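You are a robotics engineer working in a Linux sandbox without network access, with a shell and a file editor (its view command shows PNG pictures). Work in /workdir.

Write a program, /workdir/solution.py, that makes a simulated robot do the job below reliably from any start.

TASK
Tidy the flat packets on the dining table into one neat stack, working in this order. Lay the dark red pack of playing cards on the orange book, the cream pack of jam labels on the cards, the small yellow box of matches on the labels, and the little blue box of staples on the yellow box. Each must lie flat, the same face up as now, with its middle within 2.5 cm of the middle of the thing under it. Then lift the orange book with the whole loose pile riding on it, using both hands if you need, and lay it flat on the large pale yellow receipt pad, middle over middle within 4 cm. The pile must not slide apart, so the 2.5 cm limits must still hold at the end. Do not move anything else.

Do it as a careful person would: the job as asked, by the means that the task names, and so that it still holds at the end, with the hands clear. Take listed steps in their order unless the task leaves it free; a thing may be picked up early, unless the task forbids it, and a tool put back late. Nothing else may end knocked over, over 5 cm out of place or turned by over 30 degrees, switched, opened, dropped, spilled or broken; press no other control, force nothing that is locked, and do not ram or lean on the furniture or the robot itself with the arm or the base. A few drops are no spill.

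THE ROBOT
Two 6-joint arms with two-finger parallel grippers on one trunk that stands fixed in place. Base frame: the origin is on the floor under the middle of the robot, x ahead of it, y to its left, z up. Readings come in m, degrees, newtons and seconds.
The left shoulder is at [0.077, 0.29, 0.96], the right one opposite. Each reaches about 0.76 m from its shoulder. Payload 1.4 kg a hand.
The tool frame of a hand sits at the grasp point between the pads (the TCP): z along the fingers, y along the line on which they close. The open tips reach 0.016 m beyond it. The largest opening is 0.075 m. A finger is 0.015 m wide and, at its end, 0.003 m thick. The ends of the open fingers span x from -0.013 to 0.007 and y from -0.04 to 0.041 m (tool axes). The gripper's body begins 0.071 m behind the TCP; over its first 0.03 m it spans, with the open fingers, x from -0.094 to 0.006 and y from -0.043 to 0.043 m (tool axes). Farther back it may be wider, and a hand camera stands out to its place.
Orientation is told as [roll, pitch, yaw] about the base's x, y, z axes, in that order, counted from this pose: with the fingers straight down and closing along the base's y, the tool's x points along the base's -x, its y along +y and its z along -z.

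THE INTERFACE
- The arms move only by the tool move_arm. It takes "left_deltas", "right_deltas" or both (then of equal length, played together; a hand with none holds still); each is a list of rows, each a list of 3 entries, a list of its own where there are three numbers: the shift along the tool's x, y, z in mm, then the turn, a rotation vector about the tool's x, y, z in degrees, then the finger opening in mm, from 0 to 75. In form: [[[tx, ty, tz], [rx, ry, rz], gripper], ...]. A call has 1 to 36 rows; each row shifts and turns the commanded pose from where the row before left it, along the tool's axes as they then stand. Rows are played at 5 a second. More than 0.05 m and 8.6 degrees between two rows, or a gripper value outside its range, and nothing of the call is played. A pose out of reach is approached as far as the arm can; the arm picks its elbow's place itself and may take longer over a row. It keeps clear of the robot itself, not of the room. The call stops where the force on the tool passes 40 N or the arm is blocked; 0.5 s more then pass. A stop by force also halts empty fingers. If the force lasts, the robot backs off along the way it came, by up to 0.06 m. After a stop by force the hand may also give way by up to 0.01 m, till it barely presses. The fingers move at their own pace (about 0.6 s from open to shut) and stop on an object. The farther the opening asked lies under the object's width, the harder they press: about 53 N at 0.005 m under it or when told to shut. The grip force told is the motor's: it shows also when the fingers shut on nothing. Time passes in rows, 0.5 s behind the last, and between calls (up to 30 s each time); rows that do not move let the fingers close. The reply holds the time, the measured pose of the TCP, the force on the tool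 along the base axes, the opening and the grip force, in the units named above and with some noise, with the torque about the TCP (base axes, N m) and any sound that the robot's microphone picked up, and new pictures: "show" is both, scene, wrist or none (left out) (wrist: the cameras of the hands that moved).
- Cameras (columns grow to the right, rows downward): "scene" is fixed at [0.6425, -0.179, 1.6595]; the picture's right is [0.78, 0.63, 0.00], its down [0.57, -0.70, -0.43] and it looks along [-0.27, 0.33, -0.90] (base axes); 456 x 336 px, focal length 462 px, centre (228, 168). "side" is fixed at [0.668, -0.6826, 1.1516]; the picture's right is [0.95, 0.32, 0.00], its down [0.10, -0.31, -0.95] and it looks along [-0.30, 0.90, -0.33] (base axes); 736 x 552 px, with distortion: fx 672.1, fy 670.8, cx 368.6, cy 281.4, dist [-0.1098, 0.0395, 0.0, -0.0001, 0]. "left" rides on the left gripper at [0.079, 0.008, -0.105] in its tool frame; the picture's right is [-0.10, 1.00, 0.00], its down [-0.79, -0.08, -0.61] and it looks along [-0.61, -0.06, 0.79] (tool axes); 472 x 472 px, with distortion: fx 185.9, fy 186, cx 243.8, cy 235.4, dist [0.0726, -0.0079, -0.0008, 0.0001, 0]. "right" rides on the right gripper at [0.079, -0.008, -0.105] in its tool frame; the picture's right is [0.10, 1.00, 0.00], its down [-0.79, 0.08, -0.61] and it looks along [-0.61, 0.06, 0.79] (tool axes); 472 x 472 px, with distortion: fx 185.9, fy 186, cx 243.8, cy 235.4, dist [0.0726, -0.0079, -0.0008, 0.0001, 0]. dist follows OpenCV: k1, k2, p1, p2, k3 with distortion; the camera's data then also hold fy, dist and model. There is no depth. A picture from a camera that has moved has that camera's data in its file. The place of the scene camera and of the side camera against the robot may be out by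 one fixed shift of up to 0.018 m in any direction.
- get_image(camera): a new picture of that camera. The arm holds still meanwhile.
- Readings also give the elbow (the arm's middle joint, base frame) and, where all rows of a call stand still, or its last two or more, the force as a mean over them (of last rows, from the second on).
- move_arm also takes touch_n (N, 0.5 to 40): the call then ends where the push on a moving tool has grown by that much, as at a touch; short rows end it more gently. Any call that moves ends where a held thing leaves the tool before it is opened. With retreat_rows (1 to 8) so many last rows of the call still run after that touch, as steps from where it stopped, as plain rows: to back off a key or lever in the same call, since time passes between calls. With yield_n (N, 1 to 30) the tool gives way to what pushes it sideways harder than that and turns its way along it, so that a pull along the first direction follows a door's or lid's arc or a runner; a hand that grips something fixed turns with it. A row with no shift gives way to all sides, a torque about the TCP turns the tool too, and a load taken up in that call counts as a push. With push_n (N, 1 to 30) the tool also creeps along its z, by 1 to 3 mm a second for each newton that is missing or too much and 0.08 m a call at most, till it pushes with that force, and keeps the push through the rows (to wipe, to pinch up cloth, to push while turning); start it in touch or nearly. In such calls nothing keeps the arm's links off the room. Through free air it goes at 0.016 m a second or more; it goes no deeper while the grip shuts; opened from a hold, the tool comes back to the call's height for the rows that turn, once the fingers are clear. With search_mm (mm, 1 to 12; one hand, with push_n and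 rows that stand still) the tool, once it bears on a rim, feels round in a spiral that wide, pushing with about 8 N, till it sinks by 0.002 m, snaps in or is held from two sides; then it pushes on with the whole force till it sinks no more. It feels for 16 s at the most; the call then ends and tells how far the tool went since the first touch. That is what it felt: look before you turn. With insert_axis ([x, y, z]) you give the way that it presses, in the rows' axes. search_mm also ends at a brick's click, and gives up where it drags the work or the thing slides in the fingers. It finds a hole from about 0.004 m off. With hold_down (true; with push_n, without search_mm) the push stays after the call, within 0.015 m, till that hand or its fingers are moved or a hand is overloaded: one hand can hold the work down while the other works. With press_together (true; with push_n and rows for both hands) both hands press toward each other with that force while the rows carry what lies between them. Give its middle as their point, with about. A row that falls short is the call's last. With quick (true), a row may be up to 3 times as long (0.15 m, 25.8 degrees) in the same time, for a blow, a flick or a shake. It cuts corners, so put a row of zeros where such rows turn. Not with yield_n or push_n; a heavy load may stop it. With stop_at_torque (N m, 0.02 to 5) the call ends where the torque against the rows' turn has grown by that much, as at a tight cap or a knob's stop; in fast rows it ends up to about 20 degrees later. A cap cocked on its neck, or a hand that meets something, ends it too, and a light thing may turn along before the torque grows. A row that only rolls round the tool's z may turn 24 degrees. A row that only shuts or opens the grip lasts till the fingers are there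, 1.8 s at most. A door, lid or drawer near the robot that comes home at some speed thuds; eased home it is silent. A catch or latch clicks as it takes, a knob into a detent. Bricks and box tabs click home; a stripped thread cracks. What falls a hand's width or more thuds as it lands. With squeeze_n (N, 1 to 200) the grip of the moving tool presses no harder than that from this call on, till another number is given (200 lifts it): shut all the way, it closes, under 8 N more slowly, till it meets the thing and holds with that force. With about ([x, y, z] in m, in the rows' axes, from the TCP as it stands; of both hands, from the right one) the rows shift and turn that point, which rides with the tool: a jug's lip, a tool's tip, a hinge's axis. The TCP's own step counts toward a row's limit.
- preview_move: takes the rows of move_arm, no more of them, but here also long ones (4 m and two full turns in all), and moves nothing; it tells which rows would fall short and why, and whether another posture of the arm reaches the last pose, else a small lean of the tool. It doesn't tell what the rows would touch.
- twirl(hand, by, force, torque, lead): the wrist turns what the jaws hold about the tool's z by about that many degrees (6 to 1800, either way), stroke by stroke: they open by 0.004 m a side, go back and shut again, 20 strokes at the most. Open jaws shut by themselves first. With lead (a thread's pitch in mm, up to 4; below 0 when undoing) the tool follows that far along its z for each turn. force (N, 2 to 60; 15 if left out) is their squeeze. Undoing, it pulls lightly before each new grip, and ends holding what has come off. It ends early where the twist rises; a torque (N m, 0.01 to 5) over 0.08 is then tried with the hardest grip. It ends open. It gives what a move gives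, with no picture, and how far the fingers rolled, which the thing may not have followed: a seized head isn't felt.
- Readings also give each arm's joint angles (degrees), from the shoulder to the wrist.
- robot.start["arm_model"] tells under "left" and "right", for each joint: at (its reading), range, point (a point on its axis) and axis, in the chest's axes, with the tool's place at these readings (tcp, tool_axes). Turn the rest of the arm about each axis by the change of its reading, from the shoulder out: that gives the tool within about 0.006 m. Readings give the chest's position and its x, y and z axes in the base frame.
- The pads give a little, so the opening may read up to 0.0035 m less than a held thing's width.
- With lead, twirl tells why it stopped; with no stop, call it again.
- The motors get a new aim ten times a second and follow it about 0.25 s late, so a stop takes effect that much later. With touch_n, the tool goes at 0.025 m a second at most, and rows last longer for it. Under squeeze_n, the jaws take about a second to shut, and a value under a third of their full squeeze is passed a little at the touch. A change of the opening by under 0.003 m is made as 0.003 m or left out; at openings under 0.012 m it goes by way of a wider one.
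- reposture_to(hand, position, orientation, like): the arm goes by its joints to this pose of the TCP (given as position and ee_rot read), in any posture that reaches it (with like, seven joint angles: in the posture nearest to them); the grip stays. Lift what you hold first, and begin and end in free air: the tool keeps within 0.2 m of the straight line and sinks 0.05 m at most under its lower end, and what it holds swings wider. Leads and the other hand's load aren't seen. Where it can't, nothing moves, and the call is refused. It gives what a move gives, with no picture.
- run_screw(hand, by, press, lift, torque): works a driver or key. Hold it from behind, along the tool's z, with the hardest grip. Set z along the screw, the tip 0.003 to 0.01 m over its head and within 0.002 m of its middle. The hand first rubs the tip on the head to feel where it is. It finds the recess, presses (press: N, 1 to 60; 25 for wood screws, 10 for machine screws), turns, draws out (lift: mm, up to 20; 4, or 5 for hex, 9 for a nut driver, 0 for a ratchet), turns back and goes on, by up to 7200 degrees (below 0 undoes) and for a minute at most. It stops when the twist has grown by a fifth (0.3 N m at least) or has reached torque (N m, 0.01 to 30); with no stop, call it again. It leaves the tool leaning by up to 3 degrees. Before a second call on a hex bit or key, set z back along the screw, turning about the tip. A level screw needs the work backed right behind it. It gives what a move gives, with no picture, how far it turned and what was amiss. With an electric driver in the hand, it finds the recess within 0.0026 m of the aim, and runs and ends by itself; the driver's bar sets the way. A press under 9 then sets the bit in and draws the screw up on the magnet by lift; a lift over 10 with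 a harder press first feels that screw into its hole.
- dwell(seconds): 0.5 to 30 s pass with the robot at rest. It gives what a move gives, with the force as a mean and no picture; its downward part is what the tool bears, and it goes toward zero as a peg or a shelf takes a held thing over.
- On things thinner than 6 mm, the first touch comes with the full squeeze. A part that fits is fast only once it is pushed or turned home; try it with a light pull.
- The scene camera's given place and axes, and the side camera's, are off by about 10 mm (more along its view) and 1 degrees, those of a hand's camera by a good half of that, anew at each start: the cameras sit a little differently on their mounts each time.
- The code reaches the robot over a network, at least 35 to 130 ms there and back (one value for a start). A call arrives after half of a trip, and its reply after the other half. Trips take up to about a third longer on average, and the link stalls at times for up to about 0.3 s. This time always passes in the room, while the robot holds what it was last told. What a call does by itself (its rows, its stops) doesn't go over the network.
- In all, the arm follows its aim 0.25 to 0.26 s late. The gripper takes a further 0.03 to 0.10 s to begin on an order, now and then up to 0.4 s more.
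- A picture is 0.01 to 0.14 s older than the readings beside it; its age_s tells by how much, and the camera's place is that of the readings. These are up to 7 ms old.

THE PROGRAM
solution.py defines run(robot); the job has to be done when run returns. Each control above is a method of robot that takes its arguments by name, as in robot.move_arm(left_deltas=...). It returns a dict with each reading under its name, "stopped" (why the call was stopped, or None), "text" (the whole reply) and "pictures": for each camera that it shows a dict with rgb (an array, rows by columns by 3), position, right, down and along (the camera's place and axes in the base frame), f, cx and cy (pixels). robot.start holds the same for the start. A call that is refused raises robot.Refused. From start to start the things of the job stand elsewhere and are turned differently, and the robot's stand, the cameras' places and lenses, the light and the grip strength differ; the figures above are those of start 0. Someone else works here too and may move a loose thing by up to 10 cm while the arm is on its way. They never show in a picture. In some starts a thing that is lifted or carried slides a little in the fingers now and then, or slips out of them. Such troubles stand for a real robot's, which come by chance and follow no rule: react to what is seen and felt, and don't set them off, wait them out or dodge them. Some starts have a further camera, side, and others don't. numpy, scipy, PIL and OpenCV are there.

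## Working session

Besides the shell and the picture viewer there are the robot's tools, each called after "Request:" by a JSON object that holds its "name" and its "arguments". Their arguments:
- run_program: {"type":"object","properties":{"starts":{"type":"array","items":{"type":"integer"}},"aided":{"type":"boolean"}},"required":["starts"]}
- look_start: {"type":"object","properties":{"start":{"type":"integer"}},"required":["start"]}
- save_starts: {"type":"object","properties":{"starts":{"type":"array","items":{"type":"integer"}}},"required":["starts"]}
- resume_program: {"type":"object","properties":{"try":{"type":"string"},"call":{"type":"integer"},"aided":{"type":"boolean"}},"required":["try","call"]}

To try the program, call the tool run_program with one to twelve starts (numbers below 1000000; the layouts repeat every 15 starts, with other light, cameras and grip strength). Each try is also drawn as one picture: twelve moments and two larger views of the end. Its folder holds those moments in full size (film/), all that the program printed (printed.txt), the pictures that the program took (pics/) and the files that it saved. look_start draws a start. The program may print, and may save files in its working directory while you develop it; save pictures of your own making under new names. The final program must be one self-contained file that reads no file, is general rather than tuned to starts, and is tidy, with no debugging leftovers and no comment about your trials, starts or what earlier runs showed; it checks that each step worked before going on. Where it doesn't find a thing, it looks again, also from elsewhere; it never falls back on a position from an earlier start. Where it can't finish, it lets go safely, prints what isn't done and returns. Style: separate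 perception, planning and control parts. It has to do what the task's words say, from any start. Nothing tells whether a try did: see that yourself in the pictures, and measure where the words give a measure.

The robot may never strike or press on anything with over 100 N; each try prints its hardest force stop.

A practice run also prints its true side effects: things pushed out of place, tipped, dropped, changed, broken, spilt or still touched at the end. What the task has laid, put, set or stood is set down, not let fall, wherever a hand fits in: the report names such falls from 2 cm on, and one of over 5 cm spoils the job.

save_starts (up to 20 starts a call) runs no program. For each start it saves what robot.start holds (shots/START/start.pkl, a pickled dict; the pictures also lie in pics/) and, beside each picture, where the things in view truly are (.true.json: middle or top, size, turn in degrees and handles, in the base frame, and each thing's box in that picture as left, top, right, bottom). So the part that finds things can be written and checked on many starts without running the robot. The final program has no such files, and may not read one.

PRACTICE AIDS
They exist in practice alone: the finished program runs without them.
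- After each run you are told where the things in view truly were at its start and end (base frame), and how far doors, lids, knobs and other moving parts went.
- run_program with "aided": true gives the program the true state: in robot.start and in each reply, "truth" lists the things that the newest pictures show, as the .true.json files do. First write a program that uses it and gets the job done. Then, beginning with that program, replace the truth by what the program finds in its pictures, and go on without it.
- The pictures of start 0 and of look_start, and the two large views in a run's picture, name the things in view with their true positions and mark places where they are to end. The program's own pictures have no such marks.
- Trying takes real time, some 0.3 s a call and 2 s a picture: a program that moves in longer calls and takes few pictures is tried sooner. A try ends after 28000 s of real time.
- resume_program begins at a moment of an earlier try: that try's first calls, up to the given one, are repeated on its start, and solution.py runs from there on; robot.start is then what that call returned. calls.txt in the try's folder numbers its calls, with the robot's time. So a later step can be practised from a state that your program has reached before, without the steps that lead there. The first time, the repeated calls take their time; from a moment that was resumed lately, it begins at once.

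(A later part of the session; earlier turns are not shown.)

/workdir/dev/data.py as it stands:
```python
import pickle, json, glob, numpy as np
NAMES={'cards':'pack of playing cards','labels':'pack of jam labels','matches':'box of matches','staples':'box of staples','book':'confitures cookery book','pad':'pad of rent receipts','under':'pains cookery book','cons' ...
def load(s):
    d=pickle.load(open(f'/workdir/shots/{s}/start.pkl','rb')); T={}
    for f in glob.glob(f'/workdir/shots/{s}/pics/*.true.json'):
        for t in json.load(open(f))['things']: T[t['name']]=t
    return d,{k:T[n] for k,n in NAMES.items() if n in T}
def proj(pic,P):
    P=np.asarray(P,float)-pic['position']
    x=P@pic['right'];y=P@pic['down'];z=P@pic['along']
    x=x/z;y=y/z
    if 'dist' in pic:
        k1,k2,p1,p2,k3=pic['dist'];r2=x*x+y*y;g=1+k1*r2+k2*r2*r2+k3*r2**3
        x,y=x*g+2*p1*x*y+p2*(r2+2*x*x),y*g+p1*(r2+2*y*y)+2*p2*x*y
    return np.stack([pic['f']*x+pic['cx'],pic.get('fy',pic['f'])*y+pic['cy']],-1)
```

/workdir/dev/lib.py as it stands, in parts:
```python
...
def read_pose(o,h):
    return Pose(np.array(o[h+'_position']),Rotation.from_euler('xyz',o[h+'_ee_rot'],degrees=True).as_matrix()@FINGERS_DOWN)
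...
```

```bash
cd /workdir/dev; cat src/d_plan.py src/e_hand.py
```

```text
HOVER = 0.065
TIP_CORNER = np.array([0.007, 0.0, 0.016])
LEANS = np.radians([0, 10, 20, 25, 30, 35, 40])
PLAYS = np.array([0.0035, 0.0055, 0.0075, 0.0100])  # between a finger and the thing it passes
RELAY_COST = 1.5
BOOK_WEIGHT = 12.0
BOOK_BITE = np.array([-0.061, -0.046, 0.0])  # how far the fingertips reach round the book, in its own frame


def leaning(heading, lean):
    """Tool axes with the fingers pointing down, tipped by `lean` toward `heading`."""
    return yawed(heading) @ turn([0, -lean, 0]) @ FINGERS_DOWN


def sideways(heading):
    """Tool axes with the fingers level, one above the other, and the camera to their left."""
    return np.column_stack([bearing(heading + math.pi / 2), UP, bearing(heading)])


def shortfall(value, comfortable, least):
    """A cost that is 0 from the comfortable value up, 4 at the least one and endless below that."""
    return np.where(value < least, np.inf, 4 * np.square(np.maximum(comfortable - value, 0) / (comfortable - least)))


def tip_height(thing):
    """How far the fingertips stay above the underside of a packet that they hold."""
    return 0.3 * thing.thickness if thing.thickness > 0.01 else 0.0005


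def underside(thing):
    """Points round the underside of a thing."""
    rim = [[a, b, -1] for a in np.linspace(-1, 1, 4) for b in np.linspace(-1, 1, 3) if max(abs(a), abs(b)) == 1]
    return np.array(rim) * thing.half


@dataclass(frozen=True, eq=False)
class Grasp:
    """A way to hold a thing; `tool` is the tool's pose in the thing's frame."""
    side: str
    thing: Thing
    tool: Pose
    width: float


def packet_grasps(thing):
    for side, quarter, lean in itertools.product(SIDES, range(4), LEANS):
        width = thing.size[1 - quarter % 2]
        if width + 2 * PLAYS[2] < FULL_OPENING + 1e-6:
            axes = leaning(quarter * math.pi / 2, lean)
            position = axes @ [0.0, 0.0, -0.012]
            position[2] = tip_height(thing) - thing.half[2] - axes[2] @ TIP_CORNER
            yield Grasp(side, thing, Pose(position, axes), width)


class Planner:
    """Chooses grasps, places and routes that the arms reach with room to spare."""

    def __init__(self, scene, arms):
        self.scene, self.arms = scene, arms

    def gaps(self, positions, axes, balls, without=(), above=0.0):
        centres = positions[:, None] + balls[:, :3] @ axes.swapaxes(1, 2)
        return self.scene.distances(centres, without, above) - balls[:, 3]

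    def plays(self, grasp, positions, axes, floor):
        """For tool poses: the best play for each of the two fingers, and the margin that is left."""
        plays = PLAYS[grasp.width + 2 * PLAYS < FULL_OPENING + 1e-6]
        gaps = np.array([self.gaps(positions, axes, finger_balls(grasp.width + 2 * play), [grasp.thing], floor + 0.002)
                         .reshape(len(positions), 2, -1).min(2) for play in plays])
        margins = np.minimum(gaps, plays[:, None, None])
        return plays[margins.argmax(0)], margins.max(0).min(1)

    def approach(self, grasp):
        """The tool's pose and the opening with which to go round a packet where it now lies."""
        goal = self.scene.poses[grasp.thing] * grasp.tool
        plays = self.plays(grasp, goal.p[None], goal.R[None], self.scene.bottom(grasp.thing))[0][0]
        return goal.shifted(goal.R[:, 1] * (plays[0] - plays[1]) / 2), grasp.width + plays.sum()

    def costs(self, grasp, places):
        """The cost of taking or leaving a packet at each of the places (x, y, z, yaw), all at one height."""
        chain, frames = self.arms[grasp.side], yawed(places[:, 3])
        positions, axes = places[:, :3] + frames @ grasp.tool.p, frames @ grasp.tool.R
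        costs = shortfall(self.gaps(positions, axes, HAND_BALLS, [grasp.thing]).min(1), 0.02, 0.0)
        costs += shortfall(self.plays(grasp, positions, axes, places[0, 2] - grasp.thing.half[2])[1], 0.0075, -0.005)
        costs += 0.3 * (1 - grasp.tool.R[2, 2] ** 2)
        angles = np.tile(chain.rest, (len(places), 1))
        for rise in (0.0, 0.03):
            if (left := np.isfinite(costs)).any():
                angles[left], miss, askew = chain.solve(positions[left] + rise * UP, axes[left], angles[left], rounds=16)
                room = np.where((miss < 0.001) & (askew < rad(0.5)), chain.room(angles[left]), 0.0)
                costs[left] += shortfall(room, rad(14), rad(1)) / 2
        return costs

    def cost_here(self, grasp):
        pose = self.scene.poses[grasp.thing]
        return float(self.costs(grasp, np.array([[*pose.p, pose.yaw]]))[0])

    def onto(self, grasp, base):
        """The cost of laying a packet on its base, squarely if possible, and its pose there."""
        if base is None:
            return 0.0, None
        under, turns = self.scene.poses[base], np.radians(np.arange(0, 360, 15))
        centre = [*under.p[:2], self.scene.top(base) + grasp.thing.half[2]]
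        costs = self.costs(grasp, np.c_[np.tile(centre, (len(turns), 1)), under.yaw + turns]) + 2 * abs(np.sin(turns))
        return float(costs.min()), lying(centre, under.yaw + turns[costs.argmin()])

    def relay_places(self, thing, base):
        """Free places on the table from which a packet can go on to its base, with their costs."""
        low, high = self.scene.table
        grid = np.meshgrid(np.arange(low[0], 0.6, 0.015), np.arange(low[1], high[1], 0.02),
                           TABLE_Z + thing.half[2], np.radians(np.arange(0, 180, 15)))
        places = np.stack(grid, -1).reshape(-1, 4)
        rims = places[:, None, :3] + underside(thing) @ yawed(places[:, 3]).swapaxes(1, 2)
        costs = shortfall(self.scene.distances(rims, [thing], TABLE_Z + 0.002).min(1), 0.03, 0.008)
        keep = np.isfinite(costs) & ((rims[..., :2] > low) & (rims[..., :2] < high)).all((1, 2))
        places, costs = places[keep], costs[keep]
        if base is not None and len(places):
            onward = sorted(((self.onto(g, base)[0], g) for g in packet_grasps(thing)), key=lambda item: item[0])
            costs += np.min([cost + self.costs(grasp, places) for cost, grasp in onward[:6]], 0)
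        best = np.argsort(costs)[:400]
        return places[best], costs[best] + RELAY_COST

    def aside(self, grasp, relays, start):
        """The cost of the best relay place for this grasp, and the packet's pose there."""
        places, costs = relays
        if not len(places):
            return np.inf, None
        costs = costs + self.costs(grasp, places) + np.linalg.norm(places[:, :2] - start[:2], axis=1)
        best = places[costs.argmin()]
        return float(costs.min()), lying(best[:3], best[3])

    def choose_grasp(self, thing, base):
        """The best grasp for bringing a packet to its base, by way of the table if need be; no base clears it away."""
        usable = sorted(((self.cost_here(g), g) for g in packet_grasps(thing)), key=lambda item: item[0])
        usable = [(cost, grasp) for cost, grasp in usable if np.isfinite(cost)]
        if not usable:
            raise Setback(f"no hand can take the {thing.name} where it lies")
        totals = np.array([cost + self.onto(grasp, base)[0] if base else np.inf for cost, grasp in usable])
        if totals.min() > usable[0][0] + RELAY_COST:
            relays = self.relay_places(thing, base)
            for k, (cost, grasp) in enumerate(usable):
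                if cost + RELAY_COST < totals.min():
                    totals[k] = min(totals[k], cost + self.aside(grasp, relays, self.scene.poses[thing].p)[0])
        if not np.isfinite(totals.min()):
            raise Setback(f"there is nowhere to bring the {thing.name}")
        return usable[totals.argmin()][1]

    def choose_place(self, grasp, base, start):
        """Where to lay a held packet: its pose, and its base or None for the table."""
        cost, pose = self.onto(grasp, base) if base else (np.inf, None)
        if cost > RELAY_COST:
            relay_cost, relay_pose = self.aside(grasp, self.relay_places(grasp.thing, base), start)
            if relay_cost < cost:
                return relay_pose, None
        if not np.isfinite(cost):
            raise Setback(f"there is nowhere to lay the {grasp.thing.name}")
        return pose, base

    def book_grasp(self):
        """A grasp on the book's overhanging edge, close to its near corner, at the heading that suits the wrist."""
        chain, book = self.arms["right"], self.scene.poses[BOOK]
        tools = [Pose(BOOK_BITE - axes @ TIP_CORNER, axes) for axes in map(sideways, np.radians(np.arange(60, 76, 1)))]
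        poses = [book * tool for tool in tools]
        positions, axes = np.array([pose.p for pose in poses]), np.array([pose.R for pose in poses])
        low, high = chain.low - rad(20), chain.high + rad(20)
        lifted, miss, _ = chain.solve(positions + HOVER * UP, axes, np.radians([0, 70, 95, -75, 20, 90]), low, high)
        room = chain.room(lifted - chain.sag(lifted, BOOK_WEIGHT, tools[len(tools) // 2].inverse().p)) - 10 * miss
        if room.max() < rad(-10):
            raise Setback("the right hand cannot take the book where it lies")
        return Grasp("right", BOOK, tools[room.argmax()], BOOK.thickness)

    def book_place(self, grasp):
        """The book's pose on the pad, as near its middle as leaves the lower finger free to draw out."""
        pad, level = self.scene.poses[PAD], yawed(self.scene.poses[BOOK].yaw)
        steps = np.arange(-0.03, 0.001, 0.002)
        offsets = np.stack(np.meshgrid(steps, steps, [0.0]), -1).reshape(-1, 3)
        centres = np.array([*pad.p[:2], self.scene.top(PAD) + BOOK.half[2]]) + offsets
        axes = sideways(math.atan2(grasp.tool.R[1, 2], grasp.tool.R[0, 2]))
        positions = centres + level @ (grasp.tool.p * [1, 1, 0])
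        gaps = self.gaps(positions, np.tile(level @ axes, (len(centres), 1, 1)), finger_balls(grasp.width), PILE).min(1)
        costs = np.linalg.norm(offsets, axis=1) + 3 * np.maximum(0.006 - gaps, 0)
        costs[np.linalg.norm(offsets, axis=1) > 0.03] = np.inf
        return Pose(centres[costs.argmin()], level)

    def route(self, side, angles, goal, opening, held=None):
        """Three legs of tool poses to a goal: up, across on the lowest clear level, and down."""
        chain = self.arms[side]
        start, balls = chain.pose(angles), np.vstack([finger_balls(opening), HAND_BALLS])
        if held:
            rim = held.tool.inverse().apply(underside(held.thing))
            balls = np.vstack([balls, np.c_[rim, np.zeros(len(rim))]])
        end = chain.solve(goal.p[None], goal.R[None])[0][0]
        best = (-np.inf, None)
        for rise in np.arange(0.0, 0.2, 0.015):
            level = min(start.p[2], goal.p[2]) + rise
            tops = np.array([[*pose.p[:2], max(level, pose.p[2])] for pose in (start, goal)])
            corners = [angles, *chain.solve(tops, np.array([start.R, goal.R]), np.array([angles, end]))[0], end]
            legs = [np.linspace(a, b, 2 + int(abs(b - a).max() / rad(3))) for a, b in zip(corners, corners[1:])]
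            links, radii = chain.link_balls(legs[1])
            gap = min(self.gaps(*chain.forward(legs[1])[:2], balls).min(), (self.scene.distances(links) - radii).min())
            best = max(best, (gap - 0.02 * rise, legs), key=lambda item: item[0])
            if gap > 0.025:
                break
        return [[chain.pose(posture) for posture in leg[1:]] for leg in best[1] if abs(leg[-1] - leg[0]).max() > rad(0.3)]


# ======================================================================================
# Control
# ======================================================================================

FEEL_STEP = 0.0025


class Hand:
    """One arm with its gripper and camera.

    Poses given and returned are true ones: the motors' readings corrected by `twist` and `rise`,
    the errors of orientation and of height that the hand's camera last saw.
    """

    def __init__(self, robot, side):
        self.robot, self.side = robot, side
        self.chain = Chain(robot.start, side)
        self.reply = robot.start
        self.command, self.grip = self.reading, FULL_OPENING
        self.twist, self.rise = np.eye(3), 0.0
        self.view = View(robot.start["pictures"][side])
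        self.mount = calibrate_mount(self.view, self.reading.inverse() * self.view.camera, self.opening)[0]
        self.orient(())

    @property
    def reading(self):
        axes = Rotation.from_euler("xyz", self.reply[self.side + "_ee_rot"], degrees=True).as_matrix()
        return Pose(np.array(self.reply[self.side + "_position"]), axes @ FINGERS_DOWN)

    @property
    def pose(self):
        reading = self.reading
        return Pose(reading.p + self.rise * UP, reading.R @ self.twist)

    @property
    def opening(self):
        return self.reply[self.side + "_opening"]

    @property
    def angles(self):
        return self.solved(self.reading, np.radians(self.reply[self.side + "_joint angles"])[self.chain.moving])

    def solved(self, reading, seed):
        low, high = self.chain.limits
        return self.chain.solve(reading.p[None], reading.R[None], seed, low - rad(5), high + rad(5))[0][0]

    def as_read(self, pose):
        return Pose(pose.p - self.rise * UP, pose.R @ self.twist.T)

    def place_view(self):
        self.view.camera, self.view.bodies = self.pose * self.mount, gripper_bodies(self.pose, self.opening)

    def orient(self, held):
        """Learn the hand's twist from its newest picture, and give that picture its camera's true pose."""
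        self.place_view()
        axes, doubt = squared_up(self.view, self.view.usable_without(self.view.bodies + list(held), 6))
        twist = self.reading.R.T @ axes @ self.mount.R.T
        if doubt < rad(0.5) and np.linalg.norm(turn_vector(twist)) < rad(10):
            self.twist = twist
        self.place_view()

    def correct_height(self, by):
        self.rise = float(np.clip(self.rise + by, -0.015, 0.015))
        self.place_view()

    def look(self, held=()):
        self.play([self.row(self.command, self.command)], show="wrist")
        self.view = View(self.reply["pictures"][self.side])
        self.orient(held)
        return self.view

    def row(self, before, after):
        step = before.inverse() * after
        return [(1000 * step.p).tolist(), np.degrees(turn_vector(step.R)).tolist(), 1000 * self.grip]

    def play(self, rows, **options):
        self.reply = self.robot.move_arm(**{self.side + "_deltas": rows}, **options)
        if self.reply["stopped"]:
            self.command = self.reading
            raise Setback(f"the {self.side} hand was stopped: {self.reply['stopped']}")

    def send(self, commands, step):
        """Lead the commanded pose through the given ones, at most `step` a row. Returns whether it got there."""
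        poses = [self.command]
        for goal in commands:
            start = poses[-1]
            count = max(1, math.ceil(max(np.linalg.norm(goal.p - start.p) / step, start.angle_to(goal) / rad(7))))
            poses += [start.toward(goal, (k + 1) / count) for k in range(count)]
        for first in range(0, len(poses) - 1, 36):
            part = poses[first:first + 37]
            self.play([self.row(a, b) for a, b in zip(part, part[1:])])
            self.command = part[-1]
            if "out of reach" in self.reply["text"]:
                self.command = self.reading
                return False
        return True

    def follow(self, path, step=0.03):
        """Move through poses without feedback; the hand must not bear much weight."""
        if np.linalg.norm(self.command.p - self.reading.p) > 0.02 or self.command.angle_to(self.reading) > rad(3):
            self.command = self.reading
        return self.send([self.as_read(pose) for pose in path], step)

    def nudge(self, goal):
        """Shift the command by what the measured pose lacks of a near goal; small errors are let be."""
        pose, now, chain = self.pose, self.angles, self.chain
        swing = shrunk(turn_vector(goal.R @ pose.R.T), rad(0.6))
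        wanted = self.as_read(Pose(goal.p, turn(swing) @ pose.R))
        lead = self.solved(self.command, now) - now
        angles = chain.solve(wanted.p[None], wanted.R[None], now, chain.low - lead, chain.high - lead)[0][0]
        self.send([chain.pose(angles + lead)], 0.008)

    def settle(self, goal, within=0.002, tries=4, stride=0.06):
        """Nudge the hand to a goal, along the straight line to it."""
        start = self.pose
        count = math.ceil(np.linalg.norm(goal.p - start.p) / stride)
        for k in range(1, count):
            self.nudge(start.toward(goal, k / count))
        for _ in range(tries):
            if np.linalg.norm(goal.p - self.pose.p) < within and goal.angle_to(self.pose) < rad(1.5):
                break
            self.nudge(goal)

    def feel(self, goal, way, early, late):
        """Creep along `way` toward `goal` until something stops the hand, at most `late` beyond it.

        Returns whether it was stopped. A stop more than `early` before the goal is a setback.
        """
        stalls = []
        while (gone := (self.pose.p - goal.p) @ way) < late - 0.4 * FEEL_STEP:
            before, step = self.command, FEEL_STEP * (1.6 if gone < -early - 0.004 else 1.0)
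            aside = goal.p + gone * way - self.pose.p
            self.nudge(Pose(self.pose.p + shrunk(aside, 0.0004) + step * way, goal.R))
            stalled = (self.pose.p - goal.p) @ way - gone < 0.3 * step
            stalls = stalls + [before] if stalled else []
            if len(stalls) >= (2 if gone > -early else 4):
                self.send([stalls[0]], 0.008)
                if gone <= -early:
                    raise Setback(f"the {self.side} hand met something {-1000 * gone:.0f} mm early")
                return True
        return False

    def slacken(self):
        """Bring the command back to where the hand rests, so that it no longer bears what it holds."""
        for _ in range(4):
            before = self.reading
            self.send([before.shifted(-0.003 * UP)], 0.005)
            if np.linalg.norm(self.reading.p - before.p) < 0.0015:
                break

    def set_grip(self, opening, squeeze=None):
        self.grip = float(np.clip(opening, 0.0, FULL_OPENING))
        still = [self.row(self.command, self.command)]
        self.play(still, **({} if squeeze is None else {"squeeze_n": squeeze}))
        for _ in range(4):
            before = self.opening
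            self.play(still)
            if abs(self.opening - before) < 0.0005:
                break

    def holds(self, width):
        return self.grip == 0.0 and -0.006 < self.opening - width < 0.006
```

```bash
cd /workdir/dev; cat src/f_job.py
```

```text
PACKET_SQUEEZE, FULL_SQUEEZE = 15.0, 200.0
WELL_PLACED, STILL_PLACED, ON_THE_PAD = 0.012, 0.022, 0.037
MOST_SETBACKS, MOST_STEPS = 12, 70

# Where the hands look from, as (x, y, z, lean in degrees): a first round, and another for what that one missed.
LOOKOUTS = ({"left": [(0.38, 0.30, 0.97, 5), (0.38, 0.10, 0.97, 5), (0.42, 0.12, 1.02, 35)],
             "right": [(0.38, -0.02, 0.97, 5), (0.40, -0.22, 0.97, 5), (0.40, -0.15, 1.02, 35)]},
            {"left": [(0.46, 0.38, 0.99, 15), (0.48, 0.20, 1.00, 15), (0.46, 0.04, 1.00, 20)],
             "right": [(0.48, -0.10, 1.00, 15), (0.46, -0.34, 0.99, 15), (0.34, -0.12, 0.97, 20)]})


def parking(side):
    sign = 1 if side == "left" else -1
    return Pose(np.array([0.27, sign * 0.47, 0.98]), leaning(sign * rad(20), rad(10)))


class Job:
    """Does one step at a time, each chosen from what is believed about the scene."""

    def __init__(self, robot):
        self.hands = {side: Hand(robot, side) for side in SIDES}
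        self.scene = Scene()
        self.held = None
        self.way_out = self.base = None
        self.unsure, self.checked = True, False

    @property
    def planner(self):
        return Planner(self.scene, {side: hand.chain.twisted(hand.twist) for side, hand in self.hands.items()})

    # ---- moving about ----

    def travel(self, hand, goal):
        for _ in range(3):
            legs = self.planner.route(hand.side, hand.angles, goal, hand.opening, self.held)
            if all(hand.follow(leg) for leg in legs) and (not legs or flat_distance(hand.pose.p, legs[-1][-1].p) < 0.02):
                return
        raise Setback(f"the {hand.side} hand does not get where it is sent")

    def park(self, hand):
        if flat_distance(hand.pose.p, parking(hand.side).p) > 0.03:
            self.travel(hand, parking(hand.side))

    def take_turn(self, side):
        """The hand that is to work next, with the other one out of its way."""
        self.park(self.hands[SIDES[1 - SIDES.index(side)]])
        return self.hands[side]

    def withdraw(self):
        """Bring a hand that is among the things back into free air."""
        if self.way_out:
            hand, goals = self.way_out
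            self.way_out = None
            for goal in goals:
                hand.settle(goal, 0.006, 2)

    # ---- looking ----

    def survey(self):
        """Find all things, looking from further places for any that the first round misses."""
        views, missing = [], THINGS
        for lookouts in LOOKOUTS:
            for side in SIDES:
                hand = self.take_turn(side)
                hand.set_grip(FULL_OPENING)
                for *position, lean in lookouts[side]:
                    self.travel(hand, Pose(np.array(position), leaning(0.0, rad(lean))))
                    views.append(hand.look())
            missing = [thing for thing in missing if not self.scene.locate(views, thing)]
            needed = [thing for thing in missing if thing in PILE or thing is PAD]
            if not needed:
                break
        else:
            raise Setback("cannot find the " + ", the ".join(thing.name for thing in needed))
        if self.scene.table is None:
            corners = np.vstack([self.scene.corners(thing) for thing in self.scene.poses])[:, :2]
            self.scene.table = corners.min(0), corners.max(0)
        self.unsure = False

    def sight(self, hand, thing):
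        """Correct the belief about a thing, and the hand's height, from the hand's newest picture."""
        scene = self.scene
        known, sighting = scene.poses[thing], scene.track(hand.view, thing)
        note("sight", hand, thing, sighting)
        if sighting.quality < PLAUSIBLE:
            scene.refuted.append((thing, known))
            raise Setback(f"the {thing.name} is not where it was")
        hand.correct_height(known.p[2] - sighting.pose.p[2])
        scene.move(thing, lying([*sighting.pose.p[:2], known.p[2]], sighting.pose.yaw))

    def glance(self, hand, things):
        """Correct the belief about those of the things that the hand's newest picture shows clearly."""
        scene = self.scene
        for thing in things:
            known = scene.poses[thing]
            if scene.finder(hand.view, thing, known.p[2]).share_seen(known) > 0.5:
                sighting = scene.track(hand.view, thing, 0.04 if scene.riders(thing) else 0.12)
                note("glance", hand, thing, sighting)
                if sighting.quality > SURE:
                    scene.poses[thing] = lying([*sighting.pose.p[:2], known.p[2]], sighting.pose.yaw)

    def look_at(self, hand, thing):
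        """Sight a thing; one that is part of the pile is measured against the book in the same picture."""
        if thing in self.scene.riders(BOOK):
            self.sight(hand, BOOK)
        self.sight(hand, thing)

    def look_holding(self, hand):
        """Take a picture, and see how the packet sits between the fingers."""
        grasp = self.held
        view = hand.look([(hand.pose * grasp.tool.inverse()).apply(CORNER_SIGNS * grasp.thing.half)])
        if not hand.holds(grasp.width):
            raise Setback(f"the {grasp.thing.name} has left the fingers")
        finder, expected = Finder(view, grasp.thing, view.bodies), hand.pose * grasp.tool.inverse()
        sighting = finder.refine(expected, 0.003, rad(2), 0.002, rad(2))
        if sighting.quality < SURE:
            sighting = max(sighting, finder.refine(expected, 0.008, rad(2), 0.005, rad(8)), key=lambda s: s.quality)
        note("held", hand, grasp.thing, sighting)
        if sighting.quality > PLAUSIBLE:
            self.held = replace(grasp, tool=sighting.pose.inverse() * hand.pose)
        view.bodies.append((hand.pose * self.held.tool.inverse()).apply(CORNER_SIGNS * grasp.thing.half))

    # ---- the packets ----

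    def pick(self, thing, base):
        """Take up a packet. If it turns out to lie elsewhere, return so that the grasp is chosen anew."""
        scene, grasp = self.scene, self.planner.choose_grasp(thing, base)
        hand, planned = self.take_turn(grasp.side), scene.poses[thing]
        say("pick", thing.name, grasp.side, "lean", np.degrees(np.arccos(-grasp.tool.R[2, 2])).round(), "width", grasp.width)
        goal, opening = self.planner.approach(grasp)
        hand.set_grip(opening)
        self.travel(hand, goal.shifted(HOVER * UP))
        overlap = thing.thickness - tip_height(thing)
        for height, shift, swing in ((overlap + 0.012, 0.015, rad(8)), (overlap + 0.008, 0.006, rad(4))):
            hand.look()
            self.look_at(hand, thing)
            self.glance(hand, [t for t in PACKETS if t is not thing and t not in scene.riders(BOOK)])
            seen = scene.poses[thing]
            if flat_distance(seen.p, planned.p) > shift or abs(wrap(seen.yaw - planned.yaw)) > swing:
                return
            planned, (goal, opening) = seen, self.planner.approach(grasp)
            if abs(opening - hand.grip) > 0.001:
                hand.set_grip(opening)
            self.way_out = hand, [goal.shifted(HOVER * UP)]
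            hand.settle(goal.shifted(height * UP))
        hand.feel(goal, -UP, overlap - 0.004, 0.003 if tip_height(thing) < 0.002 else 0.0)
        hand.set_grip(0.0, PACKET_SQUEEZE)
        if not hand.holds(grasp.width):
            hand.set_grip(opening)
            raise Setback(f"the fingers did not close on the {thing.name}")
        tool = scene.poses[thing].inverse() * hand.pose
        self.held = replace(grasp, tool=Pose(tool.p - grasp.tool.R[:, 1] * (tool.p @ grasp.tool.R[:, 1]), grasp.tool.R))
        scene.forget(thing)
        self.withdraw()
        self.look_holding(hand)

    def lay(self, base):
        """Lay the held packet on its base if that can be reached, else on a free part of the table."""
        scene, hand, thing = self.scene, self.hands[self.held.side], self.held.thing
        place, base = self.planner.choose_place(self.held, base, hand.pose.p)
        say("lay", thing.name, "on", base and base.name, place.p, math.degrees(place.yaw))
        self.travel(hand, (place * self.held.tool).shifted(HOVER * UP))
        self.look_holding(hand)
        if base:
            before = scene.poses[base]
            self.look_at(hand, base)
            if flat_distance(before.p, scene.poses[base].p) > 0.02:
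                return
            place = scene.poses[base] * before.inverse() * place
        else:
            self.glance(hand, [t for t in PACKETS if t in scene.poses and t not in scene.riders(BOOK)])
            if scene.distances(place.apply(underside(thing)), above=TABLE_Z + 0.002).min() < 0.004:
                return
        self.way_out = hand, [(place * self.held.tool).shifted(HOVER * UP)]
        hand.settle((place * self.held.tool).shifted(0.015 * UP))
        self.look_holding(hand)
        goal = place * self.held.tool
        tips = self.held.tool.apply(TIP_CORNER)[2] + thing.half[2]
        hand.feel(goal, -UP, 0.008, min(0.003, tips - 0.001))
        grasp, self.held = self.held, None
        scene.poses[thing] = lying([*(hand.pose * grasp.tool.inverse()).p[:2], place.p[2]], place.yaw)
        hand.set_grip(grasp.width + 2 * PLAYS[1])
        self.withdraw()
        hand.look()
        self.look_at(hand, thing)

    def next_packet(self):
        """The packet to move next and its base, which is None if it only has to get out of the way."""
        scene = self.scene
        for base, thing in zip(PILE, PACKETS):
            if not scene.lies_on(thing, base, STILL_PLACED if scene.riders(thing) else WELL_PLACED):
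                place = scene.poses[base]
                in_the_way = scene.riders(thing) + [t for t in scene.riders(base) if t is not thing
                                                    and flat_distance(scene.poses[t].p, place.p) < 0.11]
                return (max(in_the_way, key=scene.top), None) if in_the_way else (thing, base)
        return None

    # ---- the book ----

    def watch_book(self, watcher, hand):
        """See the lifted book from the other hand's camera, and from that how it sits in the fingers."""
        scene, grasp = self.scene, self.held
        scene.move(BOOK, hand.pose * grasp.tool.inverse())
        view = watcher.look([scene.corners(thing) for thing in PILE])
        view.bodies += gripper_bodies(hand.pose, hand.opening)
        finder = Finder(view, BOOK, view.bodies + [scene.corners(thing) for thing in scene.riders(BOOK)])
        sighting = max((finder.refine(scene.poses[BOOK], doubt, 6 * doubt, doubt, 6 * doubt) for doubt in (0.004, 0.012)),
                       key=lambda s: s.quality)
        note("watch", watcher, BOOK, sighting)
        if not hand.holds(grasp.width) or sighting.quality < PLAUSIBLE:
            raise Setback("the book is not in the fingers as it should be")
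        scene.move(BOOK, sighting.pose)
        self.held = replace(grasp, tool=sighting.pose.inverse() * hand.pose)

    def take_book(self):
        scene, hand, watcher = self.scene, self.take_turn("right"), self.hands["left"]
        hand.set_grip(BOOK.thickness + 0.016)
        for height, move in ((0.05, self.travel), (0.002, Hand.settle)):
            grasp = self.planner.book_grasp()
            goal = scene.poses[BOOK] * grasp.tool
            way = goal.R[:, 2]
            goal = Pose(goal.p + 0.001 * UP, turn(rad(3) * goal.R[:, 0]) @ goal.R)
            move(hand, goal.shifted(height * UP - 0.042 * way))
            self.way_out = hand, [goal.shifted(0.002 * UP - 0.042 * way), goal.shifted(HOVER * UP - 0.042 * way)]
            hand.look()
            self.sight(hand, BOOK)
        say("book heading", math.degrees(math.atan2(way[1], way[0])), np.degrees(hand.angles))
        goal = Pose((scene.poses[BOOK] * grasp.tool).p + 0.001 * UP, goal.R)
        hand.settle(goal.shifted(-0.036 * way))
        hand.feel(goal, way, 0.010, 0.003)
        hand.set_grip(0.0, FULL_SQUEEZE)
        if not hand.holds(grasp.width):
            hand.set_grip(BOOK.thickness + 0.016)
            raise Setback("the fingers did not close on the book")
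        self.held, self.way_out = replace(grasp, tool=scene.poses[BOOK].inverse() * hand.pose), None
        self.travel_free(watcher, Pose(np.array([0.42, scene.poses[PAD].p[1] - 0.03, 1.03]), leaning(0.0, rad(35))))
        watcher.look()
        self.sight(watcher, PAD)
        self.glance(watcher, [t for t in (CREAM_BOOK, LOWER_BOOK) if t in scene.poses])

    def travel_free(self, hand, goal):
        held, self.held = self.held, None
        try:
            self.travel(hand, goal)
        finally:
            self.held = held

    def carry_book(self):
        scene, hand, watcher = self.scene, self.hands["right"], self.hands["left"]
        place, start = self.planner.book_place(self.held), scene.poses[BOOK]
        say("book place", place.p - scene.poses[PAD].p)
        level, high = yawed(start.yaw), place.p[2] + 0.022
        self.watch_book(watcher, hand)
        start = scene.poses[BOOK]
        for centre, tries in (([*start.p[:2], start.p[2] + 0.02], 8), ([*start.p[:2], high], 4),
                              ([*(start.p + place.p)[:2] / 2, high], 1), ([*place.p[:2], high], 3),
                              (place.p + 0.008 * UP, 4)):
            hand.settle(Pose(np.array(centre), level) * self.held.tool, 0.003, tries, 0.03)
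            self.watch_book(watcher, hand)
        hand.feel(place * self.held.tool, -UP, 0.010, 0.002)
        hand.slacken()
        self.watch_book(watcher, hand)
        self.held = None
        hand.set_grip(BOOK.thickness + 0.007)
        way = hand.pose.R[:, 2] * [1, 1, 0]
        hand.settle(hand.pose.shifted(-0.05 * way), 0.006, 1, 0.01)
        hand.settle(hand.pose.shifted(0.05 * UP - 0.01 * way), 0.01, 1)
        scene.move(BOOK, lying([*scene.poses[BOOK].p[:2], place.p[2]], scene.poses[BOOK].yaw))
        watcher.look()
        self.sight(watcher, BOOK)
        self.glance(watcher, PACKETS)

    # ---- the order of work ----

    def step(self):
        """Do the next thing that is needed. Returns whether there was one."""
        if self.held and not self.hands[self.held.side].holds(self.held.width):
            self.scene.last_seen[self.held.thing] = self.hands[self.held.side].pose.p
            self.held, self.unsure = None, True
        self.withdraw()
        if self.held and self.held.thing is BOOK:
            self.carry_book()
        elif self.held:
            self.lay(None if self.unsure else self.base)
        elif self.unsure:
            self.survey()
        elif move := self.next_packet():
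            self.base = move[1]
            self.pick(*move)
        elif not self.scene.lies_on(BOOK, PAD, ON_THE_PAD):
            self.take_book()
        else:
            return False
        return True

    def carry_out(self):
        setbacks = 0
        for _ in range(MOST_STEPS):
            try:
                if not self.step():
                    break
            except Setback as setback:
                print(f"Setback: {setback}.")
                setbacks, self.unsure = setbacks + 1, True
                if setbacks > MOST_SETBACKS:
                    break
        for hand in self.hands.values():
            self.park(hand)


def run(robot):
    Job(robot).carry_out()
```

View /workdir/start0/pics/000_side.png

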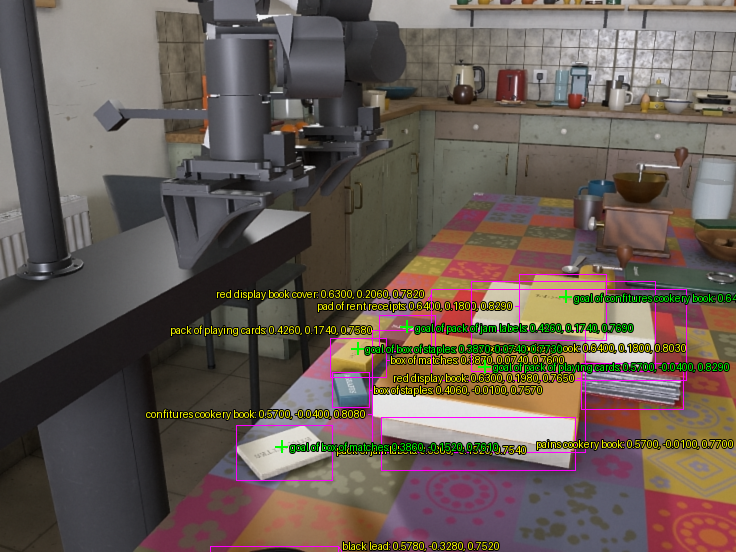

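```bash
cd /workdir; ls; ls tries 2>/dev/null | tail -20; cat dev/lib.py dev/show.py dev/jo.py dev/jo2.py dev/mont.py
```

```text
dev
pics
runs
shots
solution.py
start0
import sys,glob; sys.path.insert(0,'/workdir/dev')
_src=''.join(open(f).read() for f in sorted(glob.glob('/workdir/dev/src/*.py')))
open('/workdir/dev/_all.py','w').write(_src)
from _all import *
from data import load, NAMES
from mont import mont
KINDS=dict(cards=CARDS,labels=LABELS,matches=MATCHES,staples=STAPLES,book=BOOK,pad=PAD,red=BINDER)
def true_pose(k,t):
    off={'cards':90,'pad':90,'book':90,'red':90}.get(k,0)
    c=np.array(t['centre'],float)
    if k=='red': c[2]=0.7665
    yaw=t['yaw']+off if k!='book' else 0
    return lying(c,rad(yaw))
def read_pose(o,h):
    return Pose(np.array(o[h+'_position']),Rotation.from_euler('xyz',o[h+'_ee_rot'],degrees=True).as_matrix()@FINGERS_DOWN)
def draw(view,items,scale=2,usable=None):
    im=cv2.resize(view.rgb[...,::-1],None,fx=scale,fy=scale,interpolation=cv2.INTER_CUBIC)
    if usable is not None:
        m=cv2.resize(usable,None,fx=scale,fy=scale,interpolation=cv2.INTER_NEAREST); im[m==0]=im[m==0]//2+40
    for thing,pose,col in items:
        m=box_model(thing,110); c=view.camera
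        P,_,w,_=m.edges(((pose.p-c.p)@c.R)[None],(c.R.T@pose.R)[None])
        for u,ww in zip(view.pixels(P[0]),w[0]):
            if ww>0 and abs(u).max()<5000: cv2.circle(im,tuple(np.rint((u+.5)*scale-.5).astype(int).tolist()),1,col,-1)
    return im
np.set_printoptions(precision=3,suppress=True,linewidth=200)
import pickle,time
KINDS.update(under=LOWER_BOOK,cons=CREAM_BOOK,laptop=LAPTOP)
def layout(s):
    d,T=load(s%15); by=T['book']['centre'][1]
    P={k:true_pose(k,T[k]) for k in('cards','labels','matches','staples','book','pad')}
    P['under']=lying([0.57,by+0.03,0.77],0); P['cons']=lying([0.64,by+0.22,0.803],rad(2)); P['red']=lying([0.63,by+0.238,0.7665],0); P['laptop']=lying([0.618,by-0.415,0.765],rad(-3))
    return P
def views_of(path):
    rec=pickle.load(open(path,'rb'))
    class R: start=rec[0][2]
    H={s:Hand(R,s) for s in('left','right')}; out=[]
    for i,(n,k,o) in enumerate(rec[1:],1):
        for c,p in (o.get('pictures') or {}).items():
            if c=='scene':
                v=View(p); v.camera=Pose(v.camera.p,squared_up(v,v.usable,rad(1.5))[0])
            elif c in H: H[c].reply=o; v=H[c].view=View(p); H[c].orient(())
            else: continue
            v.name=c; v.call=i; v.reply=o; out.append(v)
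    return out
"""show.py rundir call [call ...] : pictures with the sightings drawn in"""
from lib import *
BY={t.name:t for t in THINGS}
rec=pickle.load(open(f'../runs/{sys.argv[1]}/rec.pkl','rb'))
notes=[n for _,k,_ in rec for n in k.get('notes',[])]
ims=[]
for c in map(int,sys.argv[2:]):
    o=rec[c][2]
    for side,p in (o.get('pictures') or {}).items():
        v=View(p); im=cv2.resize(v.rgb[...,::-1],None,fx=1.5,fy=1.5,interpolation=cv2.INTER_CUBIC)
        for n in notes:
            if n[1]==c and n[2]==side:
                cam=Pose(n[6],n[7]); th=BY[n[3]]; m=box_model(th,110)
                P,_,w,_=m.edges(((n[4]-cam.p)@cam.R)[None],(cam.R.T@n[5])[None])
                for u,ww in zip(v.pixels(P[0]),w[0]):
                    if ww>0 and abs(u).max()<5000: cv2.circle(im,tuple(np.rint((u+.5)*1.5-.5).astype(int).tolist()),1,(0,255,0) if n[0]!='glance' else (255,255,0),-1)
        im=np.ascontiguousarray(im[::-1,::-1]); cv2.putText(im,f'{c} {side}',(5,20),0,0.7,(0,0,255),2); ims.append(im)
while len(ims)%2 and len(ims)>1: ims.append(ims[0]*0)
n=3 if len(ims)%3==0 else min(2,len(ims))
cv2.imwrite('m.png',np.vstack([np.hstack(ims[i:i+n]) for i in range(0,len(ims),n)]))
from lib import *
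TN={CARDS:'pack of playing cards',LABELS:'pack of jam labels',MATCHES:'box of matches',STAPLES:'box of staples',BOOK:'confitures cookery book',PAD:'pad of rent receipts'}
def data(run,last):
    rec=pickle.load(open(f'../runs/{run}/rec.pkl','rb'))
    class R: start=rec[0][2]
    H={s:Hand(R,s) for s in SIDES}; out={s:[] for s in SIDES}
    for i,(n,k,o) in enumerate(rec[1:last],1):
        for c,p in (o.get('pictures') or {}).items():
            if c not in H: continue
            h=H[c]; h.reply=o; h.view=View(p); h.orient(()); T={t['name']:t for t in o.get('truth') or []}; errs=[]
            for th,nm in TN.items():
                t=T.get(nm)
                if not t or (th is BOOK and abs(t['centre'][2]-0.808)>0.001): continue
                pose=lying(t['centre'],0 if th is BOOK else rad(t['yaw']+(90 if th in(CARDS,PAD) else 0)))
                f=Finder(h.view,th,h.view.bodies)
                if f.share_seen(pose)<0.6 or f.metres_per_pixel(pose.p)>0.0017: continue
                s=max((f.refine(pose,d,rad(2),d) for d in(0.005,0.012)),key=lambda s:s.quality)
                if s.quality>1.75: errs.append((s.quality/f.metres_per_pixel(pose.p),pose.p-s.pose.p))
            e=max(errs,key=lambda x:x[0])[1] if errs else None
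            out[c].append((i,h.angles,turn_vector(h.pose.R@h.reading.R.T),e,np.array(o[c+'_ft_force'])))
    return out,H
if __name__=='__main__':
    D={}
    for run,last in(('008_start0',200),('008_start3',130)):
        out,H=data(run,last)
        for s in SIDES: D[run,s]=(out[s],H[s].chain)
    pickle.dump(D,open('jo.pkl','wb'))
from lib import *
D=pickle.load(open('jo.pkl','rb'))
for key,(rows,ch) in D.items():
    A=[];b=[];Js=[]
    for i,q,w,e,F in rows:
        p,R,pts,dirs=ch.forward(q[None]); Jw=np.c_[dirs[0].T,np.zeros((3,3))]; Jp=np.c_[np.cross(dirs[0],p[0]-pts[0]).T,np.eye(3)]; Js.append((Jw,Jp))
        A.append(Jw/rad(0.5)); b.append(w/rad(0.5))
        if e is not None: A.append(Jp/0.002); b.append(e/0.002)
    A.append(np.diag([1/rad(5)]*6+[1/0.01]*3)); b.append(np.zeros(9))
    x=np.linalg.lstsq(np.vstack(A),np.concatenate(b),rcond=None)[0]; print(key,np.degrees(x[:6]).round(2),(x[6:]*1000).round(1))
    for (i,q,w,e,F),(Jw,Jp) in list(zip(rows,Js))[:40:2 if len(rows)>20 else 1]:
        print('  ',i,np.degrees(q).round(),'w',np.degrees(w).round(1),'res',np.degrees(w-Jw@x).round(1),*(('e',(e*1000).round(),'res',((e-Jp@x)*1000).round()) if e is not None else ()))
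import sys, cv2, numpy as np
def mont(files, out, cols=3, scale=1.0, labels=None):
    ims=[cv2.imread(f) if isinstance(f,str) else f for f in files]
    ims=[cv2.resize(i,None,fx=scale,fy=scale,interpolation=cv2.INTER_CUBIC if scale>1 else cv2.INTER_AREA) for i in ims]
    h=max(i.shape[0] for i in ims); w=max(i.shape[1] for i in ims)
    rows=(len(ims)+cols-1)//cols
    M=np.zeros((rows*h,cols*w,3),np.uint8)
    for k,i in enumerate(ims):
        r,c=divmod(k,cols)
        i=i.copy()
        if labels: cv2.putText(i,str(labels[k]),(4,16),0,0.5,(0,255,0),1)
        M[r*h:r*h+i.shape[0],c*w:c*w+i.shape[1]]=i
    cv2.imwrite(out,M)
if __name__=='__main__':
    mont(sys.argv[4:],sys.argv[1],int(sys.argv[2]),float(sys.argv[3]),[f.split('/')[-1] if not f.startswith('shots') else f.split('/')[1] for f in sys.argv[4:]])
```

```bash
cd /workdir/dev; ls ../runs ../runs/008_start0 | head -60; cat > cr.py <<'E'
from lib import *
rec=pickle.load(open(f'../runs/{sys.argv[1]}/rec.pkl','rb'))
a,b=map(int,sys.argv[2:4])
for i in range(a,min(b+1,len(rec)-1)):
    n,k,o=rec[i]
    rows=k.get('right_deltas'); side='R' if rows else 'L'
    rows=rows or k.get('left_deltas')
    P=read_pose(o,'right')
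    T={t['name']:t for t in o.get('truth') or []}
    bk=T.get('confitures cookery book')
    print(i,side,len(rows) if rows else n,'t',o['time_s'],'p',P.p,'rot',o['right_ee_rot'],'F',o['right_ft_force'],'M',o['right_moment'],'op',o['right_opening'],'g',o['right_grip_force'],'q',o['right_joint angles'], ('BOOK',bk['centre'],bk.get('tilt'),bk.get('yaw')) if bk and o.get('pictures') else '')
E
OMP_NUM_THREADS=1 python3 cr.py 008_start0 200 230
```

```text
../runs:
002_start0
003_start0
006_start0
006_start1
007_start0
007_start11
007_start13
007_start2
007_start27
007_start32
007_start44
007_start5
007_start51
007_start54
007_start55
007_start8
008_start0
008_start3

../runs/008_start0:
calls.txt
film
film.png
pics
printed.txt
rec.pkl
solution.py
200 R 1 t 299.2 p [ 0.512 -0.102  0.814] rot [87.0, 2.4, -16.3] F [-3.5, -3.3, 3.8] M [-0.06, 0.01, 0.0] op 0.0537 g 0.1 q [3.3, 68.0, 0.0, 99.8, -68.8, 19.7, 83.9] 
201 R 1 t 300.0 p [ 0.512 -0.102  0.813] rot [87.0, 2.5, -16.3] F [-4.8, -4.1, 3.8] M [-0.14, -0.05, -0.05] op 0.0537 g 0.1 q [3.3, 68.1, 0.0, 99.7, -68.9, 19.8, 84.1] 
202 R 1 t 300.8 p [ 0.512 -0.102  0.814] rot [87.0, 2.5, -16.2] F [-2.6, -2.0, 2.6] M [-0.04, 0.05, -0.04] op 0.0537 g 0.0 q [3.3, 68.0, 0.0, 99.7, -68.8, 19.6, 84.0] 
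203 R 1 t 301.9 p [ 0.511 -0.103  0.813] rot [87.1, 2.5, -16.2] F [-2.5, -2.1, 1.9] M [0.53, -0.12, 0.02] op 0.0365 g 53.2 q [3.3, 68.2, 0.0, 99.6, -69.2, 19.5, 84.3] 
204 R 1 t 302.6 p [ 0.511 -0.103  0.813] rot [87.1, 2.5, -16.2] F [-2.8, -1.8, 1.5] M [0.63, -0.12, -0.01] op 0.0365 g 52.8 q [3.3, 68.2, 0.0, 99.6, -69.2, 19.5, 84.3] 
205 L 21 t 307.4 p [ 0.512 -0.103  0.813] rot [87.1, 2.5, -16.2] F [-2.5, -1.3, 2.5] M [0.72, -0.06, 0.02] op 0.0365 g 52.2 q [3.3, 68.2, 0.0, 99.6, -69.2, 19.5, 84.3] 
206 L 1 t 308.2 p [ 0.512 -0.103  0.813] rot [87.1, 2.5, -16.2] F [-3.5, -2.3, 2.1] M [0.61, -0.1, -0.11] op 0.0365 g 52.3 q [3.3, 68.2, 0.0, 99.6, -69.2, 19.5, 84.3] ('BOOK', [0.57, -0.04, 0.808], 90, -90.0)
207 L 1 t 309.3 p [ 0.512 -0.103  0.813] rot [87.1, 2.5, -16.2] F [-3.4, -1.3, 3.0] M [0.63, -0.04, -0.11] op 0.0365 g 52.7 q [3.3, 68.2, 0.0, 99.6, -69.2, 19.5, 84.3] ('BOOK', [0.57, -0.04, 0.808], 90, -90.0)
208 R 3 t 310.7 p [ 0.511 -0.103  0.818] rot [87.5, 4.0, -16.0] F [1.3, 0.0, -5.7] M [-0.01, -0.35, -0.06] op 0.0365 g 53.1 q [3.2, 68.1, 0.0, 99.6, -70.1, 19.2, 86.8] 
209 R 3 t 311.9 p [ 0.513 -0.104  0.823] rot [87.5, 6.0, -15.7] F [2.0, -0.6, -8.5] M [0.02, -0.36, -0.11] op 0.0362 g 53.2 q [3.0, 67.6, 0.0, 99.3, -69.0, 18.5, 88.6] 
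210 R 2 t 312.9 p [ 0.514 -0.105  0.83 ] rot [87.4, 7.5, -15.4] F [0.4, 1.8, -9.0] M [-0.04, -0.27, -0.11] op 0.0359 g 52.9 q [2.9, 66.6, 0.0, 99.3, -67.7, 18.1, 89.8] 
211 R 1 t 313.6 p [ 0.514 -0.105  0.833] rot [87.8, 8.6, -15.2] F [3.6, 1.0, -10.8] M [-0.18, 0.01, -0.16] op 0.0359 g 53.2 q [2.9, 66.6, 0.0, 99.3, -68.8, 17.9, 92.0] 
212 R 1 t 314.4 p [ 0.513 -0.105  0.834] rot [88.0, 8.3, -14.8] F [-1.0, 2.1, -8.6] M [-0.25, 0.11, -0.28] op 0.0359 g 53.2 q [2.9, 66.6, 0.0, 99.2, -69.2, 17.5, 91.9] 
213 R 1 t 315.1 p [ 0.512 -0.104  0.832] rot [88.2, 7.7, -14.1] F [-7.1, -0.8, -1.0] M [-0.4, 0.36, -0.16] op 0.0359 g 52.9 q [3.1, 67.4, 0.0, 98.5, -69.9, 17.0, 92.0] 
214 R 1 t 315.9 p [ 0.513 -0.106  0.83 ] rot [88.2, 6.4, -14.1] F [0.6, 0.6, -7.7] M [-0.39, 0.36, -0.1] op 0.0359 g 53.0 q [2.8, 67.5, 0.0, 98.4, -69.7, 16.8, 90.5] 
215 R 1 t 316.6 p [ 0.512 -0.105  0.83 ] rot [88.2, 6.4, -14.1] F [-0.7, 0.5, -7.9] M [-0.47, 0.33, -0.11] op 0.0359 g 53.4 q [2.9, 67.5, 0.0, 98.4, -69.7, 16.8, 90.6] 
216 L 1 t 317.4 p [ 0.512 -0.105  0.83 ] rot [88.2, 6.4, -14.1] F [-0.5, 0.9, -7.6] M [-0.46, 0.37, -0.09] op 0.0359 g 52.7 q [2.9, 67.5, 0.0, 98.4, -69.7, 16.8, 90.6] ('BOOK', [0.569, -0.039, 0.817], 85, -166.0)
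217 R 4 t 319.2 p [ 0.511 -0.106  0.844] rot [89.5, 8.4, -13.2] F [3.4, 1.1, -13.6] M [-0.59, 0.55, -0.14] op 0.0359 g 53.0 q [2.7, 67.0, 0.0, 98.6, -73.6, 15.8, 96.5] 
218 R 6 t 321.0 p [ 0.509 -0.11   0.883] rot [91.8, 5.2, -9.6] F [2.5, 0.2, -13.1] M [-0.57, 0.55, -0.14] op 0.0359 g 52.6 q [2.3, 63.7, 0.0, 97.8, -79.9, 12.2, 103.4] 
219 R 2 t 322.0 p [ 0.515 -0.11   0.89 ] rot [92.5, 3.6, -10.4] F [-7.1, 1.5, -7.4] M [-0.6, 0.36, -0.05] op 0.0359 g 52.9 q [2.3, 63.8, 0.0, 96.6, -81.3, 13.1, 104.2] 
220 R 1 t 322.8 p [ 0.519 -0.11   0.891] rot [92.5, 3.7, -11.1] F [-4.9, 1.4, -6.4] M [-0.64, 0.49, -0.02] op 0.0359 g 52.8 q [2.3, 63.8, 0.0, 96.1, -80.6, 13.7, 104.1] 
221 R 1 t 323.6 p [ 0.521 -0.11   0.891] rot [92.7, 3.6, -11.8] F [-0.4, 1.1, -8.9] M [-0.58, 0.58, 0.01] op 0.0359 g 52.8 q [2.3, 63.8, 0.0, 96.2, -80.6, 14.5, 103.9] 
222 L 1 t 324.4 p [ 0.521 -0.11   0.891] rot [92.6, 3.6, -11.8] F [-1.9, 0.0, -6.2] M [-0.59, 0.49, -0.01] op 0.0359 g 52.6 q [2.3, 63.8, 0.0, 96.2, -80.6, 14.5, 103.9] ('BOOK', [0.575, -0.041, 0.886], 89, 113.0)
223 R 4 t 326.1 p [ 0.527 -0.085  0.882] rot [91.5, 5.4, -14.1] F [-6.2, -0.6, -6.2] M [-0.58, 0.41, 0.02] op 0.0359 g 53.2 q [5.2, 63.7, 0.0, 96.3, -74.6, 19.5, 99.7] 
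224 R 4 t 327.4 p [ 0.53  -0.056  0.873] rot [89.8, 7.2, -15.9] F [-1.1, -1.6, -10.8] M [-0.59, 0.63, 0.0] op 0.0359 g 53.1 q [8.8, 63.5, 0.0, 96.0, -69.1, 24.6, 96.8] 
225 R 5 t 329.1 p [ 0.535 -0.029  0.881] rot [89.3, 6.3, -16.2] F [-5.1, -2.0, -7.0] M [-0.59, 0.58, -0.01] op 0.0359 g 52.9 q [11.9, 62.7, 0.0, 94.0, -65.2, 28.0, 95.1] 
226 R 4 t 330.4 p [ 0.541 -0.001  0.906] rot [91.3, 1.3, -15.7] F [3.8, 0.3, -3.7] M [-0.59, 0.34, 0.0] op 0.0397 g 52.0 q [14.9, 61.6, 0.0, 90.3, -64.3, 30.7, 93.4] 
227 L 1 t 331.2 p [ 0.541 -0.001  0.905] rot [91.0, 1.7, -15.7] F [3.3, 0.4, -3.1] M [-0.62, 0.37, 0.0] op 0.0394 g 53.1 q [14.9, 61.5, 0.0, 90.3, -63.9, 30.6, 93.4] ('BOOK', [0.603, 0.069, 0.879], 88, -104.0)
228 L 1 t 332.2 p [ 0.541 -0.001  0.905] rot [91.0, 1.7, -15.7] F [3.3, 0.1, -3.4] M [-0.56, 0.41, 0.03] op 0.0394 g 53.0 q [14.9, 61.5, 0.0, 90.3, -63.9, 30.6, 93.4] ('BOOK', [0.603, 0.069, 0.879], 88, -105.0)
229 L 1 t 333.3 p [ 0.541 -0.001  0.905] rot [91.0, 1.7, -15.7] F [3.8, 0.7, -3.1] M [-0.55, 0.36, 0.02] op 0.0394 g 52.9 q [14.9, 61.5, 0.0, 90.3, -63.9, 30.6, 93.4] ('BOOK', [0.603, 0.07, 0.879], 87, -105.0)
230 R 2 t 334.5 p [ 0.538 -0.002  0.913] rot [97.2, 1.8, -12.5] F [-3.4, -0.1, -3.7] M [-0.67, 0.54, -0.15] op 0.0394 g 53.3 q [14.8, 67.5, 0.0, 85.1, -77.8, 28.3, 105.3] 
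```

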